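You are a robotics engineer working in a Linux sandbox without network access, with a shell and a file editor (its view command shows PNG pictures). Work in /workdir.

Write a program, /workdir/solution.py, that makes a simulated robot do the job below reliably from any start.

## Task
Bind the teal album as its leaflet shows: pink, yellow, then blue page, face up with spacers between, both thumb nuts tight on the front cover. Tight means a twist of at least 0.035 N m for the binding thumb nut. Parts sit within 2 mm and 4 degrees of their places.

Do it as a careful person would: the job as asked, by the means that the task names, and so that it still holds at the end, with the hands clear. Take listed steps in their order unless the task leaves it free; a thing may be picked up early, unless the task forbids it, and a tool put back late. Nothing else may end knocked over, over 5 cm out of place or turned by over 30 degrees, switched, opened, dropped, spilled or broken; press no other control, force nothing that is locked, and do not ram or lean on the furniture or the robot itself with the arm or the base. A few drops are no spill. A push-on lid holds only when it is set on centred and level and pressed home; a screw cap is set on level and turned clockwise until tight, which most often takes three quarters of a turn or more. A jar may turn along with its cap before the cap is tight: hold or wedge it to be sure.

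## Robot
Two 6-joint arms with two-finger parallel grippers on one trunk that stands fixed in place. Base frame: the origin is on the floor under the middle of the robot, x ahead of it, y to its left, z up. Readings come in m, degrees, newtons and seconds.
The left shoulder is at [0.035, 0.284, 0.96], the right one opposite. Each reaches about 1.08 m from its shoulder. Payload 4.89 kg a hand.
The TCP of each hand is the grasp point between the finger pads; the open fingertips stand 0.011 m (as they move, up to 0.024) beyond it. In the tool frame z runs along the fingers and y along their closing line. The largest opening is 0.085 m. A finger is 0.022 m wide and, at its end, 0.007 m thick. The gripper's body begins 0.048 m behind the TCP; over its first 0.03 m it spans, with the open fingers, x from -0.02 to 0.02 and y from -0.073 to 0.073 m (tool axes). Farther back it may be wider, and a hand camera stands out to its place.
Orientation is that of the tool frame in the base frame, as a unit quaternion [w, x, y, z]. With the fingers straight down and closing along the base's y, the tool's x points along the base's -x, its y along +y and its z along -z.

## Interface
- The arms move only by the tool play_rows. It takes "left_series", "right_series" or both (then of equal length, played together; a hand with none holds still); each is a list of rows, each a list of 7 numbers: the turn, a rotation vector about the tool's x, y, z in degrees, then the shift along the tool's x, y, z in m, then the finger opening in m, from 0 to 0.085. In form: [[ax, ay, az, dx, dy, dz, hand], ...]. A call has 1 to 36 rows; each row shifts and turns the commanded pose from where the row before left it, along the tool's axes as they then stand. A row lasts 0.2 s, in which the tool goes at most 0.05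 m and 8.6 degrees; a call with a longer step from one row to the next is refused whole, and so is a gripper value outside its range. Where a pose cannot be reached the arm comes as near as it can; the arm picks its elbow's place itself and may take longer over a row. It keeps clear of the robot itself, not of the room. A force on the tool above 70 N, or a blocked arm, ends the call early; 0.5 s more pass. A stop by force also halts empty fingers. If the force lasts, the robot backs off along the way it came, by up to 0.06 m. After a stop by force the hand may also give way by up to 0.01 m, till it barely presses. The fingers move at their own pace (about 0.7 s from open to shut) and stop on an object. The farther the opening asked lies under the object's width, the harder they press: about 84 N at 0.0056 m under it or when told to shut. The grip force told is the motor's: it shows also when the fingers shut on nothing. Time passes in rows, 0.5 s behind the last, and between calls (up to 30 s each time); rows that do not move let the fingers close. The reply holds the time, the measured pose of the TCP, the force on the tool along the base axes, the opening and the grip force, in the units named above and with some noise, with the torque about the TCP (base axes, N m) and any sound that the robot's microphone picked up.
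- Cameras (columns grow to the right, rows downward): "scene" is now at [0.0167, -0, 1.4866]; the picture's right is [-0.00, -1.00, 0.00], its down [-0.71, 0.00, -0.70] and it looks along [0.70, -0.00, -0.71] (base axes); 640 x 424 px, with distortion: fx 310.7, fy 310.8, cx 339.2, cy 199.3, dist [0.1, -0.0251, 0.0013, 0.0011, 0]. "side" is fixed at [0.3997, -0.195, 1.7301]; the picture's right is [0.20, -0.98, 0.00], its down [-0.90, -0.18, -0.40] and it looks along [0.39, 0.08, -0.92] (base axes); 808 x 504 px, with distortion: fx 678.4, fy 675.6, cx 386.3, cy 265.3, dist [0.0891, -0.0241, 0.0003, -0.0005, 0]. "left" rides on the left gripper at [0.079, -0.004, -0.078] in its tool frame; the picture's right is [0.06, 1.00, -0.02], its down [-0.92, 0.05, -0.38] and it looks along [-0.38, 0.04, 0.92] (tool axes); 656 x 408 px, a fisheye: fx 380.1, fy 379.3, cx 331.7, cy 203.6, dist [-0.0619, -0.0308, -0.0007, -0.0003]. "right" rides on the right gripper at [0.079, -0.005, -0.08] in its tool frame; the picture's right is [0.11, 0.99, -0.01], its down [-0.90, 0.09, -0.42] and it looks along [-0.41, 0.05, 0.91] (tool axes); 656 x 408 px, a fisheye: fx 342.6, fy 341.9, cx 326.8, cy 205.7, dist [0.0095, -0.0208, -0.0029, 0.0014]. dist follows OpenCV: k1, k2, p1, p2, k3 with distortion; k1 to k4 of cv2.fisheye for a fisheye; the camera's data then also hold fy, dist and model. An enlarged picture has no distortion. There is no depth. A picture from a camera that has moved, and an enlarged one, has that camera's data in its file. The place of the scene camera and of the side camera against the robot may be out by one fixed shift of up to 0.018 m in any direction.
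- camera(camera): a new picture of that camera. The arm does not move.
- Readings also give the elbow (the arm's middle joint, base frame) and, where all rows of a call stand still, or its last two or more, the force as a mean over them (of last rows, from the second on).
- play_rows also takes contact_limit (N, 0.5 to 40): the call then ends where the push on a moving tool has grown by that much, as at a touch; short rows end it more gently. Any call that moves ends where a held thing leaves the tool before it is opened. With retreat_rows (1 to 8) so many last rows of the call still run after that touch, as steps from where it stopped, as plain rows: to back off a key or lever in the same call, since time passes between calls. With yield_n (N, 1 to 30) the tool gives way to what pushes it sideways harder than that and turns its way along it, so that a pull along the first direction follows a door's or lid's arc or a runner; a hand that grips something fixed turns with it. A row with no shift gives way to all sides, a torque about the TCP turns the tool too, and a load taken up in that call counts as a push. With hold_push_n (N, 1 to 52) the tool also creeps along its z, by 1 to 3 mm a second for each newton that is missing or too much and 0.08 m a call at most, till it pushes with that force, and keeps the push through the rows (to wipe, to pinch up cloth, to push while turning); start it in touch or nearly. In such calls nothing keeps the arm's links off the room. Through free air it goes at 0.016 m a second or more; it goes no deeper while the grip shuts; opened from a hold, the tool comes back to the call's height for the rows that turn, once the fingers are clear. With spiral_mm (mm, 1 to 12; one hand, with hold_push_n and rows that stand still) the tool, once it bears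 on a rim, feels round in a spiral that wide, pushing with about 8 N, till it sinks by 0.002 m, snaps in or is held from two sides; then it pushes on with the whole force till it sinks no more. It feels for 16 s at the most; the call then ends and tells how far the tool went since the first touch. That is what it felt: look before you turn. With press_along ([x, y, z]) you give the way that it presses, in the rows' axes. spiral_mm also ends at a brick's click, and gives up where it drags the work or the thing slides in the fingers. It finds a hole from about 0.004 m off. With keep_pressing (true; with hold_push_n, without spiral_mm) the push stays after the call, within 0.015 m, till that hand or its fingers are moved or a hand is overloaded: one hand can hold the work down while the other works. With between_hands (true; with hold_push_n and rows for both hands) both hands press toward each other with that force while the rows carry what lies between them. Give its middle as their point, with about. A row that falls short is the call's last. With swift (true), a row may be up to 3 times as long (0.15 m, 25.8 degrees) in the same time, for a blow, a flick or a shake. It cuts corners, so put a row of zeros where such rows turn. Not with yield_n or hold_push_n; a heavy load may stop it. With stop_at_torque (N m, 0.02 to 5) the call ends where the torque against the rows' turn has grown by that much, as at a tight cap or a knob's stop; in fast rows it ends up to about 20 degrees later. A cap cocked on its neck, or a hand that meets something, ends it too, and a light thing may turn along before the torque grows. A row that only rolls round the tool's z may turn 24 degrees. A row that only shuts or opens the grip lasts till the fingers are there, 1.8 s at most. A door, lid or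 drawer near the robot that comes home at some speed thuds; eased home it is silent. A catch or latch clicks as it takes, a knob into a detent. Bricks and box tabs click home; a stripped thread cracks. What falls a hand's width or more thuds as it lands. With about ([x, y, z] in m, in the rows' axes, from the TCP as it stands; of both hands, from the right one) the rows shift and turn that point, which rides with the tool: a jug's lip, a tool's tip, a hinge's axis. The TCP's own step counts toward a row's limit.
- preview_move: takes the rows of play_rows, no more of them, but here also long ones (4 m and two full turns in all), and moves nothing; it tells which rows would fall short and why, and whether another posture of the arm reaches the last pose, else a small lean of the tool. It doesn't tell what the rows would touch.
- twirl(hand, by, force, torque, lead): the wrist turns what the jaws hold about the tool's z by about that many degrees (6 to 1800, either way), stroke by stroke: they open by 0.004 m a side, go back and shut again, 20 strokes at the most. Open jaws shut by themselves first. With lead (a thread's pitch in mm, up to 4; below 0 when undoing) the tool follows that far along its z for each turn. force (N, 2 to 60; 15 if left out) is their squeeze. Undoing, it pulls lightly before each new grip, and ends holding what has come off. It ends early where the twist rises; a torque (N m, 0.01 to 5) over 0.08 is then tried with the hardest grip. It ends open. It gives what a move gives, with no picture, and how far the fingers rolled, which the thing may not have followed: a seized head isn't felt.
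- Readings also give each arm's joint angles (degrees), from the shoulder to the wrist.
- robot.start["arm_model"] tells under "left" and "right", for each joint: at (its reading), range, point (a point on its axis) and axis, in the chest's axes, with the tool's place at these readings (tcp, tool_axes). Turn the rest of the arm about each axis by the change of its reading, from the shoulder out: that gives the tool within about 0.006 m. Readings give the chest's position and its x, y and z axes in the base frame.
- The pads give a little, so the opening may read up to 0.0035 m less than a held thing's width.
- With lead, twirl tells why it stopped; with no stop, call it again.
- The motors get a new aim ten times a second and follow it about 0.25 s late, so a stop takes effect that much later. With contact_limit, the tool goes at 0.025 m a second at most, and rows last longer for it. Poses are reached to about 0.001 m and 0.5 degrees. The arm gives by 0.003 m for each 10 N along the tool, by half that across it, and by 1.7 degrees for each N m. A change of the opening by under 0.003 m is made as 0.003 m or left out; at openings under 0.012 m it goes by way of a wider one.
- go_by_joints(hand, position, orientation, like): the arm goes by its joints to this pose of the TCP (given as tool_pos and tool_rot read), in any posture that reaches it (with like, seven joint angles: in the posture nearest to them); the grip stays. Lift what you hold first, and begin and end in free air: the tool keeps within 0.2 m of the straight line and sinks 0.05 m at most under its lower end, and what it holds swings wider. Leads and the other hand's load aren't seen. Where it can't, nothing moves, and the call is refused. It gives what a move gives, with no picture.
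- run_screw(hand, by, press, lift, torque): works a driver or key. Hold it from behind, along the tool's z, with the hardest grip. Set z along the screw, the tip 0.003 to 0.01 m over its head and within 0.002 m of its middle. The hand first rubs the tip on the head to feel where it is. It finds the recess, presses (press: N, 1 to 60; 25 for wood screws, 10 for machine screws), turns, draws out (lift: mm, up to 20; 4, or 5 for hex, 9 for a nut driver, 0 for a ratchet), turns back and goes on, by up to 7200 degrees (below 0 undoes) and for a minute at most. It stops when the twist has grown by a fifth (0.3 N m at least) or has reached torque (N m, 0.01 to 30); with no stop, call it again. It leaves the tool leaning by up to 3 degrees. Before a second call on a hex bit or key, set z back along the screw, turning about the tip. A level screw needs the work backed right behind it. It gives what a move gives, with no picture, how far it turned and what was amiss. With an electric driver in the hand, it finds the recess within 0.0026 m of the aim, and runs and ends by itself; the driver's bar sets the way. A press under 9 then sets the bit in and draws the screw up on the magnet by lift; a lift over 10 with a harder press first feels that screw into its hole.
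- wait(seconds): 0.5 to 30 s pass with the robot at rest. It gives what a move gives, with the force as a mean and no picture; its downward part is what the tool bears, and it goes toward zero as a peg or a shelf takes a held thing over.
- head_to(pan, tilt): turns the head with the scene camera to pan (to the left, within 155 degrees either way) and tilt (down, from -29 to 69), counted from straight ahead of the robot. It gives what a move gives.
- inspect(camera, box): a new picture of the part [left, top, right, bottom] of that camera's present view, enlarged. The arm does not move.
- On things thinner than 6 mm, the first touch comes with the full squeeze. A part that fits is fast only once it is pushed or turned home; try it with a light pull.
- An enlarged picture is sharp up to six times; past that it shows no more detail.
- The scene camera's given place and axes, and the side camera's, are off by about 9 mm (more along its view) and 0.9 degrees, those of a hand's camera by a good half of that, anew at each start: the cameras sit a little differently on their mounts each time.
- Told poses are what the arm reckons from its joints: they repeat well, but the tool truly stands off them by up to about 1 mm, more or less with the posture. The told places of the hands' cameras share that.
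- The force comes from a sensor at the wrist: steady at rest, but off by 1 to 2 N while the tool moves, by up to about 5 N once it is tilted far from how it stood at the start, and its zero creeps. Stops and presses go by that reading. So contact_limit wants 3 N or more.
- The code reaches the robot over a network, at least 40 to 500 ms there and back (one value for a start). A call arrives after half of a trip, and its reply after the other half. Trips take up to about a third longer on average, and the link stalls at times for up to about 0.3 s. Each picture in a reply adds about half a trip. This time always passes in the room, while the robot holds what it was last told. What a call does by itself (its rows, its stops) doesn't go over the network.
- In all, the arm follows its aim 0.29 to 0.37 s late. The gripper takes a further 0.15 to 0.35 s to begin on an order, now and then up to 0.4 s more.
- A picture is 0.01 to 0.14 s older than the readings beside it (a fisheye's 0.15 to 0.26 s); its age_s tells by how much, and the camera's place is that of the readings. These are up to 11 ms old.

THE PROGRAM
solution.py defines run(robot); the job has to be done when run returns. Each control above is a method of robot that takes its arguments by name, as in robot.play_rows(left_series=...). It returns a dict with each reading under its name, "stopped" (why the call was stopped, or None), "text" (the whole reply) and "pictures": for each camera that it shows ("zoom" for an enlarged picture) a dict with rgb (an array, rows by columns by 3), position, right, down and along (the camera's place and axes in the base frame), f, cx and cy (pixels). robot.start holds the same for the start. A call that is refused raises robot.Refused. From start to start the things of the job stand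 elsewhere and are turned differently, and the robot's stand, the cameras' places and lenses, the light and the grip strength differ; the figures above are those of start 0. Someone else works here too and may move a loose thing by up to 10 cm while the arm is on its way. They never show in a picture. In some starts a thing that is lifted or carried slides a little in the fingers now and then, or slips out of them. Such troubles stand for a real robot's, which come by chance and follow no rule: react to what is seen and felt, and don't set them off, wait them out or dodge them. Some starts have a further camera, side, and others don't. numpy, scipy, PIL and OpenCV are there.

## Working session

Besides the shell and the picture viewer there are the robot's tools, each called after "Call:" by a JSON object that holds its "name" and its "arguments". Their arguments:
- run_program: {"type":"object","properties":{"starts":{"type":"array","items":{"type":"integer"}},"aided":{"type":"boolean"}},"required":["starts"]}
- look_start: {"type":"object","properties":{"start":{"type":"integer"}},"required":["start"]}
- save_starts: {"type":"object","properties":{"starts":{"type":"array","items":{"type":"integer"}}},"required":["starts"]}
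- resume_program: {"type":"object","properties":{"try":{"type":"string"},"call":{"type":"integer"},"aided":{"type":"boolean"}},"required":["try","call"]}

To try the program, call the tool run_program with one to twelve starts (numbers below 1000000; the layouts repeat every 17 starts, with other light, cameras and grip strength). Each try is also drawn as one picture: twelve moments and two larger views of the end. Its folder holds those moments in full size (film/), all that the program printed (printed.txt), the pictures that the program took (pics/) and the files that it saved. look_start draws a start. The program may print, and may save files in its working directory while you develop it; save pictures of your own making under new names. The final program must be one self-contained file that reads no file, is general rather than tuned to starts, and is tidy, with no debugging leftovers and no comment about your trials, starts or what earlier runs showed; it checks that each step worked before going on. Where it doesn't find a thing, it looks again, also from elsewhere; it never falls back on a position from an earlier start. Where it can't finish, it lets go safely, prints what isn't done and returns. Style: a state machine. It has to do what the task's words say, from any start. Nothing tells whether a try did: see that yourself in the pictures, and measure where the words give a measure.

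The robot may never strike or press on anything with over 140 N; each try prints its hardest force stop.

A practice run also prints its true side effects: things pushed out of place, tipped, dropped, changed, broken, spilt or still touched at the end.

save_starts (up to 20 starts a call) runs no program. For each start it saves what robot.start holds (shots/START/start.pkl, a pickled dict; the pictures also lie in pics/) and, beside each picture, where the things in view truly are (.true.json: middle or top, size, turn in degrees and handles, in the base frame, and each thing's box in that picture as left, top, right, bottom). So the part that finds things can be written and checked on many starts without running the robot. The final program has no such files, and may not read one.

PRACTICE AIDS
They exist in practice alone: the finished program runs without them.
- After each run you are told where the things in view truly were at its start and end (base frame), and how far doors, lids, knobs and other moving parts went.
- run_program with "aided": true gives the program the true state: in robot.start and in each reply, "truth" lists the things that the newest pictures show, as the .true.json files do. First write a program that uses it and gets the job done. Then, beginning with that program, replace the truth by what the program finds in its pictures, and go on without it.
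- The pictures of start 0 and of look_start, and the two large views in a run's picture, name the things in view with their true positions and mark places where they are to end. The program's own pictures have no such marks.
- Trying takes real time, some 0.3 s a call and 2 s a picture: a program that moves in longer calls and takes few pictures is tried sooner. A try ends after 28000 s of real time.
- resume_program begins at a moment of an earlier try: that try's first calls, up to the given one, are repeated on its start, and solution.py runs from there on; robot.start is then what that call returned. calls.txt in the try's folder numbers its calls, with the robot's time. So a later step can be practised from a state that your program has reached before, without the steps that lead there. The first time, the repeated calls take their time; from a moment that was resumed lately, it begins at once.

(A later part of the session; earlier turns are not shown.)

Call:
{"name": "run_program", "arguments": {"starts": [17,24,26,30,32,33,22,2,4,6,8,10]}}

```text
start 17: the program ran to its end; ended at 1219 s after 496 calls; force stops 0; side effects: none; picture: runs/023_start17/film.png
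truly, at the start (base frame, m): spacer strip middle [0.599, 0.218, 0.752], turned 171.0 degrees; pink album page middle [0.94, -0.141, 0.753], turned -45.0 degrees; spacer strip middle [0.665, 0.323, 0.746], turned -55.0 degrees; yellow album page middle [0.61, 0.048, 0.753], turned -48.0 degrees; spacer strip middle [0.931, -0.329, 0.752], turned 27.0 degrees; blue album page middle [0.7, 0.129, 0.753], turned -51.0 degrees; spacer strip middle [0.999, -0.247, 0.752], turned 155.0 degrees; album front cover middle [0.854, -0.238, 0.753], turned 141.0 degrees; binding thumb nut middle [0.69, -0.087, 0.753], turned 24.0 degrees; binding thumb nut middle [0.729, -0.147, 0.753], turned -25.0 degrees; album parts board middle [0.775, -0.047, 0.745], turned -48.0 degrees; album back cover middle [0.794, -0.032, 0.773], turned -48.0 degrees
truly, at the end (base frame, m): spacer strip middle [0.757, 0.008, 0.755], turned 128.0 degrees; pink album page middle [0.789, -0.033, 0.763], turned -51.0 degrees; spacer strip middle [0.757, 0.007, 0.774], turned 128.0 degrees; yellow album page middle [0.789, -0.033, 0.773], turned -52.0 degrees; spacer strip middle [0.757, 0.008, 0.764], turned 128.0 degrees; blue album page middle [0.789, -0.033, 0.783], turned -52.0 degrees; spacer strip middle [0.757, 0.007, 0.784], turned 128.0 degrees; album front cover middle [0.791, -0.035, 0.793], turned -52.0 degrees; binding thumb nut middle [0.778, 0.024, 0.797], turned 39.0 degrees; binding thumb nut middle [0.736, -0.01, 0.797], turned -11.0 degrees; yellow t-shirt middle [0.484, 0.806, 0.744], its own corners (two of the hem, then the upper outer ends) [[0.431, 0.557, 0.744], [0.231, 0.782, 0.745], [0.407, 1.045, 0.745], [0.713, 0.701, 0.745]], the middle of its top edge [0.619, 0.926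, 0.744], 100% lying open
ALIGN, spacer: the arm stopped (stopped in row 6 (right hand): the held thing left the tool; the commanded pose is now the measured one)
The album is bound and both thumb nuts are tight.

start 24: the program ran to its end; ended at 1224 s after 507 calls; force stops 0; side effects: none; picture: runs/023_start24/film.png
truly, at the start (base frame, m): spacer strip middle [0.428, 0.237, 0.742], turned -29.0 degrees; pink album page middle [0.894, 0.006, 0.745], turned -36.0 degrees; spacer strip middle [0.545, 0.394, 0.738], turned -116.0 degrees; yellow album page middle [0.537, 0.137, 0.745], turned -39.0 degrees; spacer strip middle [0.771, -0.157, 0.738], turned 50.0 degrees; blue album page middle [0.614, 0.232, 0.745], turned -42.0 degrees; spacer strip middle [1.015, -0.102, 0.741], turned -55.0 degrees; album front cover middle [0.818, -0.103, 0.745], turned -42.0 degrees; binding thumb nut middle [0.614, 0.018, 0.745], turned -16.0 degrees; binding thumb nut middle [0.703, -0.065, 0.745], turned -74.0 degrees; album back cover middle [0.732, 0.089, 0.765], turned -39.0 degrees; album parts board middle [0.716, 0.072, 0.737], turned -39.0 degrees; album leaflet middle [0.928, 0.231, 0.867], turned -38.0 degrees
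truly, at the end (base frame, m): spacer strip middle [0.689, 0.12, 0.747], turned -38.0 degrees; pink album page middle [0.73, 0.088, 0.755], turned -38.0 degrees; spacer strip middle [0.689, 0.12, 0.756], turned -39.0 degrees; yellow album page middle [0.73, 0.088, 0.765], turned -39.0 degrees; spacer strip middle [0.689, 0.12, 0.766], turned 141.0 degrees; blue album page middle [0.73, 0.088, 0.774], turned -39.0 degrees; spacer strip middle [0.69, 0.12, 0.775], turned -39.0 degrees; album front cover middle [0.731, 0.086, 0.784], turned -39.0 degrees; binding thumb nut middle [0.707, 0.141, 0.788], turned -49.0 degrees; binding thumb nut middle [0.673, 0.099, 0.788], turned -113.0 degrees; yellow t-shirt middle [0.289, 0.864, 0.736], its own corners (two of the hem, then the upper outer ends) [[0.278, 0.61, 0.736], [0.043, 0.799, 0.737], [0.173, 1.088, 0.737], [0.532, 0.799, 0.737]], the middle of its top edge [0.402, 1.005, 0.736], 100% lying open
The album is bound and both thumb nuts are tight.

start 26: the program ran to its end; ended at 1215 s after 513 calls; force stops 0; side effects: none; picture: runs/023_start26/film.png
truly, at the start (base frame, m): spacer strip middle [0.414, 0.277, 0.739], turned -164.0 degrees; pink album page middle [0.869, -0.006, 0.742], turned -38.0 degrees; spacer strip middle [0.354, 0.209, 0.739], turned -94.0 degrees; yellow album page middle [0.517, 0.141, 0.742], turned -41.0 degrees; spacer strip middle [0.872, -0.18, 0.741], turned -14.0 degrees; blue album page middle [0.598, 0.233, 0.742], turned -44.0 degrees; spacer strip middle [0.96, -0.073, 0.741], turned 122.0 degrees; album front cover middle [0.767, -0.095, 0.742], turned 166.0 degrees; binding thumb nut middle [0.565, 0.031, 0.742], turned -133.0 degrees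; binding thumb nut middle [0.628, -0.002, 0.742], turned -122.0 degrees; album back cover middle [0.711, 0.084, 0.762], turned -41.0 degrees; album parts board middle [0.693, 0.067, 0.734], turned -41.0 degrees; album leaflet middle [0.898, 0.241, 0.864], turned -37.0 degrees
truly, at the end (base frame, m): spacer strip middle [0.673, 0.122, 0.753], turned -43.0 degrees; pink album page middle [0.709, 0.087, 0.752], turned -44.0 degrees; spacer strip middle [0.673, 0.121, 0.744], turned -44.0 degrees; yellow album page middle [0.709, 0.088, 0.761], turned -43.0 degrees; spacer strip middle [0.673, 0.121, 0.762], turned -43.0 degrees; blue album page middle [0.709, 0.088, 0.77], turned -43.0 degrees; spacer strip middle [0.673, 0.122, 0.772], turned 137.0 degrees; album front cover middle [0.711, 0.086, 0.78], turned -43.0 degrees; binding thumb nut middle [0.691, 0.14, 0.784], turned -168.0 degrees; binding thumb nut middle [0.655, 0.103, 0.784], turned -153.0 degrees; yellow t-shirt middle [0.302, 0.878, 0.734], its own corners (two of the hem, then the upper outer ends) [[0.279, 0.625, 0.733], [0.054, 0.824, 0.734], [0.196, 1.107, 0.735], [0.542, 0.802, 0.735]], the middle of its top edge [0.421, 1.013, 0.733], 100% lying open
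ALIGN, pink page: the arm stopped (stopped in row 4 (right hand): the held thing left the tool; the commanded pose is now the measured one)
ALIGN, front cover: the arm stopped (stopped in row 31 (right hand): the held thing left the tool; the commanded pose is now the measured one)
ALIGN, front cover: the arm stopped (stopped in row 11 (right hand): the held thing left the tool; the commanded pose is now the measured one)
GRASP, thumb nut: it is no longer between the fingers
EXAMINE, thumb nut: it is not where it was seen
The album is bound and both thumb nuts are tight.

start 30: the program ran to its end; ended at 1449 s after 534 calls; force stops 0; side effects: none; picture: runs/023_start30/film.png
truly, at the start (base frame, m): spacer strip middle [0.448, 0.147, 0.746], turned 87.0 degrees; pink album page middle [0.837, -0.206, 0.749], turned -44.0 degrees; spacer strip middle [0.529, 0.218, 0.746], turned -5.0 degrees; yellow album page middle [0.502, -0.025, 0.749], turned -47.0 degrees; spacer strip middle [0.809, -0.434, 0.748], turned 17.0 degrees; blue album page middle [0.59, 0.057, 0.749], turned -50.0 degrees; spacer strip middle [0.963, -0.317, 0.746], turned 84.0 degrees; album front cover middle [0.743, -0.269, 0.75], turned 134.0 degrees; binding thumb nut middle [0.562, -0.152, 0.75], turned -81.0 degrees; binding thumb nut middle [0.622, -0.205, 0.75], turned -139.0 degrees; album back cover middle [0.688, -0.102, 0.77], turned -47.0 degrees; album parts board middle [0.67, -0.116, 0.741], turned -47.0 degrees; album leaflet middle [0.888, 0.063, 0.871], turned -46.0 degrees
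truly, at the end (base frame, m): spacer strip middle [0.649, -0.064, 0.751], turned 130.0 degrees; pink album page middle [0.683, -0.104, 0.76], turned -50.0 degrees; spacer strip middle [0.649, -0.065, 0.78], turned 130.0 degrees; yellow album page middle [0.683, -0.104, 0.769], turned -50.0 degrees; spacer strip middle [0.649, -0.064, 0.761], turned 130.0 degrees; blue album page middle [0.683, -0.104, 0.779], turned -50.0 degrees; spacer strip middle [0.65, -0.064, 0.77], turned 130.0 degrees; album front cover middle [0.684, -0.106, 0.789], turned -50.0 degrees; binding thumb nut middle [0.67, -0.047, 0.793], turned -49.0 degrees; binding thumb nut middle [0.628, -0.082, 0.793], turned -107.0 degrees; yellow t-shirt middle [0.357, 0.729, 0.741], its own corners (two of the hem, then the upper outer ends) [[0.311, 0.479, 0.74], [0.105, 0.698, 0.741], [0.274, 0.966, 0.742], [0.589, 0.63, 0.742]], the middle of its top edge [0.489, 0.852, 0.74], 100% lying open
ALIGN, spacer: the arm stopped (stopped in row 5 (left hand): the held thing left the tool; the commanded pose is now the measured one)
EXAMINE, spacer: it is not where it was seen
EXAMINE, spacer: it is not where it was seen
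SEARCH, spacer: it is nowhere to be seen
ALIGN, spacer: the arm stopped (stopped in row 20 (left hand): the held thing left the tool; the commanded pose is now the measured one)
The album is bound and both thumb nuts are tight.

start 32: the program ran to its end; ended at 1195 s after 496 calls; force stops 0; side effects: none; picture: runs/023_start32/film.png
truly, at the start (base frame, m): spacer strip middle [0.432, 0.179, 0.757], turned 99.0 degrees; pink album page middle [0.78, -0.151, 0.758], turned -45.0 degrees; spacer strip middle [0.514, 0.233, 0.757], turned 122.0 degrees; yellow album page middle [0.444, 0.037, 0.758], turned -48.0 degrees; spacer strip middle [0.765, -0.315, 0.757], turned 119.0 degrees; blue album page middle [0.538, 0.12, 0.758], turned -51.0 degrees; spacer strip middle [0.931, -0.21, 0.755], turned -153.0 degrees; album front cover middle [0.679, -0.239, 0.759], turned 132.0 degrees; binding thumb nut middle [0.47, -0.076, 0.759], turned 23.0 degrees; binding thumb nut middle [0.553, -0.145, 0.759], turned 116.0 degrees; album parts board middle [0.613, -0.057, 0.75], turned -48.0 degrees; album back cover middle [0.632, -0.043, 0.779], turned -48.0 degrees; album leaflet middle [0.839, 0.099, 0.88], turned -49.0 degrees
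truly, at the end (base frame, m): spacer strip middle [0.596, -0.005, 0.76], turned 131.0 degrees; pink album page middle [0.63, -0.044, 0.769], turned -49.0 degrees; spacer strip middle [0.596, -0.005, 0.78], turned 132.0 degrees; yellow album page middle [0.63, -0.044, 0.778], turned -48.0 degrees; spacer strip middle [0.596, -0.005, 0.77], turned 131.0 degrees; blue album page middle [0.631, -0.044, 0.788], turned -48.0 degrees; spacer strip middle [0.596, -0.005, 0.789], turned 132.0 degrees; album front cover middle [0.632, -0.046, 0.799], turned -49.0 degrees; binding thumb nut middle [0.617, 0.013, 0.802], turned -133.0 degrees; binding thumb nut middle [0.575, -0.023, 0.802], turned -7.0 degrees; yellow t-shirt middle [0.319, 0.794, 0.75], its own corners (two of the hem, then the upper outer ends) [[0.267, 0.545, 0.749], [0.066, 0.77, 0.75], [0.241, 1.033, 0.751], [0.548, 0.69, 0.751]], the middle of its top edge [0.453, 0.914, 0.749], 100% lying open
ALIGN, front cover: the arm stopped (stopped in row 23 (right hand): the held thing left the tool; the commanded pose is now the measured one)
ALIGN, front cover: the arm stopped (stopped in row 5 (left hand): the held thing left the tool; the commanded pose is now the measured one)
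The album is bound and both thumb nuts are tight.

start 33: the program ran to its end; ended at 1257 s after 489 calls; force stops 0; side effects: none; picture: runs/023_start33/film.png
truly, at the start (base frame, m): spacer strip middle [0.44, 0.105, 0.76], turned -170.0 degrees; pink album page middle [0.902, -0.103, 0.761], turned -40.0 degrees; spacer strip middle [0.493, 0.238, 0.759], turned -148.0 degrees; yellow album page middle [0.544, 0.063, 0.76], turned -43.0 degrees; spacer strip middle [0.949, -0.291, 0.758], turned 37.0 degrees; blue album page middle [0.627, 0.153, 0.76], turned -46.0 degrees; spacer strip middle [0.879, -0.335, 0.76], turned 165.0 degrees; album front cover middle [0.806, -0.224, 0.761], turned -178.0 degrees; binding thumb nut middle [0.59, -0.052, 0.761], turned -163.0 degrees; binding thumb nut middle [0.666, -0.123, 0.761], turned 73.0 degrees; album leaflet middle [0.887, 0.198, 0.882], turned -47.0 degrees; album back cover middle [0.741, -0.004, 0.781], turned -43.0 degrees; album parts board middle [0.723, -0.02, 0.753], turned -43.0 degrees
truly, at the end (base frame, m): spacer strip middle [0.705, 0.03, 0.772], turned -49.0 degrees; pink album page middle [0.737, -0.008, 0.771], turned -50.0 degrees; spacer strip middle [0.705, 0.03, 0.762], turned -49.0 degrees; yellow album page middle [0.737, -0.008, 0.78], turned -50.0 degrees; spacer strip middle [0.705, 0.03, 0.791], turned 130.0 degrees; blue album page middle [0.737, -0.008, 0.79], turned -50.0 degrees; spacer strip middle [0.705, 0.03, 0.781], turned 130.0 degrees; album front cover middle [0.739, -0.01, 0.8], turned -50.0 degrees; binding thumb nut middle [0.725, 0.048, 0.803], turned -95.0 degrees; binding thumb nut middle [0.685, 0.013, 0.803], turned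 141.0 degrees; yellow t-shirt middle [0.352, 0.801, 0.752], its own corners (two of the hem, then the upper outer ends) [[0.324, 0.548, 0.752], [0.103, 0.753, 0.752], [0.252, 1.032, 0.753], [0.59, 0.718, 0.753]], the middle of its top edge [0.475, 0.933, 0.751], 100% lying open
The album is bound and both thumb nuts are tight.

start 22: the program ran to its end; ended at 1202 s after 512 calls; force stops 0; side effects: none; picture: runs/023_start22/film.png
truly, at the start (base frame, m): spacer strip middle [0.485, 0.185, 0.752], turned -166.0 degrees; pink album page middle [0.923, -0.115, 0.753], turned -49.0 degrees; spacer strip middle [0.582, 0.287, 0.746], turned 130.0 degrees; yellow album page middle [0.599, 0.096, 0.753], turned -52.0 degrees; spacer strip middle [0.951, -0.258, 0.752], turned -82.0 degrees; blue album page middle [0.696, 0.173, 0.753], turned -55.0 degrees; spacer strip middle [1.073, -0.174, 0.75], turned -122.0 degrees; album front cover middle [0.821, -0.243, 0.753], turned 6.0 degrees; binding thumb nut middle [0.669, -0.072, 0.753], turned 137.0 degrees; binding thumb nut middle [0.701, -0.112, 0.753], turned -139.0 degrees; album parts board middle [0.761, -0.01, 0.745], turned -52.0 degrees; album back cover middle [0.781, 0.003, 0.773], turned -52.0 degrees; album leaflet middle [1.008, 0.137, 0.875], turned -51.0 degrees
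truly, at the end (base frame, m): spacer strip middle [0.741, 0.012, 0.755], turned -62.0 degrees; pink album page middle [0.765, -0.033, 0.763], turned -62.0 degrees; spacer strip middle [0.74, 0.012, 0.774], turned 119.0 degrees; yellow album page middle [0.765, -0.033, 0.773], turned -62.0 degrees; spacer strip middle [0.74, 0.012, 0.764], turned -62.0 degrees; blue album page middle [0.765, -0.033, 0.783], turned -61.0 degrees; spacer strip middle [0.74, 0.012, 0.784], turned -61.0 degrees; album front cover middle [0.766, -0.035, 0.793], turned -62.0 degrees; binding thumb nut middle [0.764, 0.025, 0.797], turned 91.0 degrees; binding thumb nut middle [0.716, -0.001, 0.797], turned 175.0 degrees; yellow t-shirt middle [0.522, 0.858, 0.744], its own corners (two of the hem, then the upper outer ends) [[0.454, 0.613, 0.744], [0.268, 0.85, 0.745], [0.459, 1.102, 0.745], [0.744, 0.74, 0.745]], the middle of its top edge [0.663, 0.97, 0.744], 100% lying open
The album is bound and both thumb nuts are tight.

start 2: the program ran to its end; ended at 1167 s after 470 calls; force stops 0; side effects: none; picture: runs/023_start2/film.png
truly, at the start (base frame, m): spacer strip middle [0.381, 0.309, 0.753], turned -128.0 degrees; pink album page middle [0.832, 0.047, 0.756], turned -37.0 degrees; spacer strip middle [0.436, 0.42, 0.75], turned -87.0 degrees; yellow album page middle [0.485, 0.179, 0.756], turned -40.0 degrees; spacer strip middle [0.824, -0.173, 0.755], turned -125.0 degrees; blue album page middle [0.562, 0.272, 0.756], turned -43.0 degrees; spacer strip middle [0.876, -0.158, 0.753], turned -125.0 degrees; album front cover middle [0.743, -0.04, 0.757], turned 139.0 degrees; binding thumb nut middle [0.561, 0.056, 0.757], turned -69.0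 degrees; binding thumb nut middle [0.607, 0.005, 0.757], turned 86.0 degrees; album leaflet middle [0.853, 0.327, 0.879], turned -42.0 degrees; album back cover middle [0.675, 0.129, 0.776], turned -40.0 degrees; album parts board middle [0.659, 0.113, 0.749], turned -40.0 degrees
truly, at the end (base frame, m): spacer strip middle [0.638, 0.161, 0.767], turned -40.0 degrees; pink album page middle [0.676, 0.129, 0.766], turned -40.0 degrees; spacer strip middle [0.638, 0.161, 0.758], turned -40.0 degrees; yellow album page middle [0.676, 0.129, 0.776], turned -40.0 degrees; spacer strip middle [0.638, 0.161, 0.777], turned -40.0 degrees; blue album page middle [0.676, 0.129, 0.785], turned -40.0 degrees; spacer strip middle [0.638, 0.161, 0.786], turned -40.0 degrees; album front cover middle [0.678, 0.128, 0.795], turned -40.0 degrees; binding thumb nut middle [0.655, 0.181, 0.798], turned -142.0 degrees; binding thumb nut middle [0.622, 0.141, 0.798], turned 11.0 degrees; yellow t-shirt middle [0.245, 0.913, 0.748], its own corners (two of the hem, then the upper outer ends) [[0.23, 0.659, 0.748], [-0.002, 0.852, 0.749], [0.133, 1.138, 0.749], [0.487, 0.843, 0.749]], the middle of its top edge [0.361, 1.051, 0.748], 100% lying open
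ALIGN, spacer: the arm stopped (stopped in row 4 (right hand): the held thing left the tool; the commanded pose is now the measured one)
The album is bound and both thumb nuts are tight.

start 4: the program ran to its end; ended at 1082 s after 452 calls; force stops 0; side effects: none; picture: runs/023_start4/film.png
truly, at the start (base frame, m): spacer strip middle [0.443, 0.37, 0.735], turned 122.0 degrees; pink album page middle [0.857, 0.017, 0.741], turned -37.0 degrees; spacer strip middle [0.34, 0.242, 0.738], turned 8.0 degrees; yellow album page middle [0.496, 0.157, 0.741], turned -40.0 degrees; spacer strip middle [0.864, -0.225, 0.738], turned 169.0 degrees; blue album page middle [0.576, 0.252, 0.741], turned -43.0 degrees; spacer strip middle [0.945, -0.071, 0.74], turned -53.0 degrees; album front cover middle [0.796, -0.099, 0.742], turned -58.0 degrees; binding thumb nut middle [0.585, 0.01, 0.742], turned 115.0 degrees; binding thumb nut middle [0.66, -0.045, 0.742], turned -172.0 degrees; album leaflet middle [0.832, 0.292, 0.863], turned -42.0 degrees; album back cover middle [0.694, 0.104, 0.762], turned -40.0 degrees; album parts board middle [0.677, 0.087, 0.734], turned -40.0 degrees
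truly, at the end (base frame, m): spacer strip middle [0.652, 0.14, 0.743], turned 139.0 degrees; pink album page middle [0.692, 0.106, 0.752], turned -41.0 degrees; spacer strip middle [0.652, 0.14, 0.753], turned -41.0 degrees; yellow album page middle [0.692, 0.106, 0.762], turned -40.0 degrees; spacer strip middle [0.652, 0.14, 0.763], turned 139.0 degrees; blue album page middle [0.692, 0.106, 0.772], turned -41.0 degrees; spacer strip middle [0.652, 0.14, 0.773], turned -41.0 degrees; album front cover middle [0.694, 0.104, 0.782], turned -41.0 degrees; binding thumb nut middle [0.67, 0.161, 0.786], turned 130.0 degrees; binding thumb nut middle [0.634, 0.119, 0.786], turned -156.0 degrees; yellow t-shirt middle [0.265, 0.887, 0.733], its own corners (two of the hem, then the upper outer ends) [[0.249, 0.634, 0.733], [0.018, 0.827, 0.733], [0.153, 1.113, 0.734], [0.507, 0.817, 0.734]], the middle of its top edge [0.381, 1.026, 0.732], 100% lying open
GRASP, spacer: it is no longer between the fingers
EXAMINE, spacer: it is not where it was seen
The album is bound and both thumb nuts are tight.

start 6: the program ran to its end; ended at 1050 s after 454 calls; force stops 0; side effects: none; picture: runs/023_start6/film.png
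truly, at the start (base frame, m): spacer strip middle [0.319, 0.23, 0.755], turned 45.0 degrees; pink album page middle [0.825, -0.024, 0.758], turned -39.0 degrees; spacer strip middle [0.487, 0.357, 0.757], turned 5.0 degrees; yellow album page middle [0.466, 0.128, 0.758], turned -42.0 degrees; spacer strip middle [0.808, -0.212, 0.757], turned -10.0 degrees; blue album page middle [0.552, 0.223, 0.758], turned -45.0 degrees; spacer strip middle [0.945, -0.082, 0.757], turned 128.0 degrees; album front cover middle [0.741, -0.121, 0.759], turned -43.0 degrees; binding thumb nut middle [0.58, 0.022, 0.759], turned -143.0 degrees; binding thumb nut middle [0.609, -0.055, 0.759], turned -18.0 degrees; album parts board middle [0.646, 0.052, 0.75], turned -42.0 degrees; album back cover middle [0.664, 0.069, 0.778], turned -42.0 degrees; album leaflet middle [0.849, 0.211, 0.88], turned -40.0 degrees
truly, at the end (base frame, m): spacer strip middle [0.619, 0.102, 0.76], turned 138.0 degrees; pink album page middle [0.657, 0.068, 0.768], turned -42.0 degrees; spacer strip middle [0.619, 0.102, 0.779], turned -42.0 degrees; yellow album page middle [0.657, 0.068, 0.778], turned -42.0 degrees; spacer strip middle [0.62, 0.102, 0.769], turned -42.0 degrees; blue album page middle [0.657, 0.068, 0.787], turned -42.0 degrees; spacer strip middle [0.62, 0.102, 0.788], turned 138.0 degrees; album front cover middle [0.659, 0.067, 0.797], turned -42.0 degrees; binding thumb nut middle [0.602, 0.082, 0.8], turned -21.0 degrees; binding thumb nut middle [0.638, 0.121, 0.8], turned 104.0 degrees; yellow t-shirt middle [0.264, 0.867, 0.75], its own corners (two of the hem, then the upper outer ends) [[0.239, 0.614, 0.749], [0.015, 0.816, 0.75], [0.161, 1.097, 0.751], [0.503,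 0.788, 0.751]], the middle of its top edge [0.385, 1.001, 0.749], 100% lying open
The album is bound and both thumb nuts are tight.

start 8: the program ran to its end; ended at 1305 s after 555 calls; force stops 0; side effects: none; picture: runs/023_start8/film.png
truly, at the start (base frame, m): spacer strip middle [0.339, -0.011, 0.741], turned 108.0 degrees; pink album page middle [0.505, -0.551, 0.748], turned -86.0 degrees; spacer strip middle [0.517, -0.016, 0.741], turned -106.0 degrees; yellow album page middle [0.378, -0.199, 0.748], turned -89.0 degrees; spacer strip middle [0.356, -0.726, 0.741], turned 80.0 degrees; blue album page middle [0.501, -0.198, 0.748], turned -92.0 degrees; spacer strip middle [0.544, -0.723, 0.744], turned 159.0 degrees; album front cover middle [0.357, -0.576, 0.748], turned -107.0 degrees; binding thumb nut middle [0.331, -0.327, 0.748], turned -177.0 degrees; binding thumb nut middle [0.348, -0.409, 0.748], turned -13.0 degrees; album back cover middle [0.465, -0.377, 0.768], turned -89.0 degrees; album parts board middle [0.442, -0.376, 0.74], turned -89.0 degrees; album leaflet middle [0.721, -0.267, 0.87], turned -94.0 degrees; red type wheel middle [0.56, -0.875, 0.742], turned 172.0 degrees; green type wheel middle [0.691, -0.819, 0.745], turned 85.0 degrees
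truly, at the end (base frame, m): spacer strip middle [0.462, -0.327, 0.75], turned 83.0 degrees; pink album page middle [0.456, -0.377, 0.758], turned -97.0 degrees; spacer strip middle [0.462, -0.327, 0.769], turned -97.0 degrees; yellow album page middle [0.456, -0.377, 0.767], turned -97.0 degrees; spacer strip middle [0.462, -0.327, 0.759], turned 83.0 degrees; blue album page middle [0.456, -0.377, 0.777], turned -97.0 degrees; spacer strip middle [0.462, -0.327, 0.778], turned -97.0 degrees; album front cover middle [0.456, -0.379, 0.787], turned -97.0 degrees; binding thumb nut middle [0.489, -0.33, 0.791], turned -43.0 degrees; binding thumb nut middle [0.436, -0.323, 0.791], turned 119.0 degrees
GRASP, spacer: it is no longer between the fingers
EXAMINE, spacer: it is not where it was seen
ALIGN, spacer: the arm stopped (stopped in row 8 (right hand): the held thing left the tool; the commanded pose is now the measured one)
The album is bound and both thumb nuts are tight.

start 10: the program ran to its end; ended at 1287 s after 523 calls; force stops 0; side effects: none; picture: runs/023_start10/film.png
truly, at the start (base frame, m): spacer strip middle [0.473, 0.159, 0.74], turned -57.0 degrees; pink album page middle [0.944, -0.093, 0.741], turned -47.0 degrees; spacer strip middle [0.607, 0.327, 0.738], turned -141.0 degrees; yellow album page middle [0.605, 0.109, 0.741], turned -50.0 degrees; spacer strip middle [0.958, -0.318, 0.737], turned 38.0 degrees; blue album page middle [0.703, 0.191, 0.741], turned -53.0 degrees; spacer strip middle [1.022, -0.217, 0.74], turned 131.0 degrees; album front cover middle [0.852, -0.159, 0.741], turned 130.0 degrees; binding thumb nut middle [0.663, -0.016, 0.741], turned 100.0 degrees; binding thumb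 nut middle [0.727, -0.124, 0.741], turned -56.0 degrees; album parts board middle [0.775, 0.007, 0.733], turned -50.0 degrees; album back cover middle [0.795, 0.022, 0.762], turned -50.0 degrees
truly, at the end (base frame, m): spacer strip middle [0.757, 0.066, 0.753], turned -53.0 degrees; pink album page middle [0.788, 0.023, 0.752], turned -54.0 degrees; spacer strip middle [0.756, 0.066, 0.743], turned -53.0 degrees; yellow album page middle [0.787, 0.023, 0.761], turned -53.0 degrees; spacer strip middle [0.757, 0.065, 0.762], turned 127.0 degrees; blue album page middle [0.788, 0.023, 0.771], turned -53.0 degrees; spacer strip middle [0.757, 0.066, 0.772], turned 127.0 degrees; album front cover middle [0.789, 0.021, 0.781], turned -53.0 degrees; binding thumb nut middle [0.778, 0.082, 0.785], turned 4.0 degrees; binding thumb nut middle [0.735, 0.049, 0.785], turned -156.0 degrees
THREAD, yellow page: it stuck 3 mm above its seat
GRASP, spacer: it is no longer between the fingers
EXAMINE, spacer: it is not where it was seen
The album is bound and both thumb nuts are tight.
```

```bash
cd /workdir; ls; ls src dev; wc -l src/*; ls runs 2>/dev/null | tail -20
```

```text
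dev
pics
runs
shots
solution.py
src
start0
dev:
an1.py
build.sh
cal.py
collect1.py
common.py
det.py
drift.py
drift2.py
e1.py
ed.py
gr.py
held.pkl
held.py
lib0.py
lst.py
m.png
m2.png
mont.py
nud.py
nut.py
pics.py
plan.py
slide.py
t.py
tail.py
x1.py
x2.py
x3.py
x4.py

src:
00_head.py
10_geometry.py
20_view.py
25_fit.py
28_kit.py
30_detect.py
35_calib.py
50_arm.py
60_bench.py
80_job.py
    35 src/00_head.py
    88 src/10_geometry.py
    94 src/20_view.py
   118 src/25_fit.py
    84 src/28_kit.py
   375 src/30_detect.py
   134 src/35_calib.py
   236 src/50_arm.py
   321 src/60_bench.py
   672 src/80_job.py
  2157 total
022_start22
022_start24
022_start26
022_start29
022_start30
022_start31
022_start32
022_start33
023_start10
023_start17
023_start2
023_start22
023_start24
023_start26
023_start30
023_start32
023_start33
023_start4
023_start6
023_start8
```

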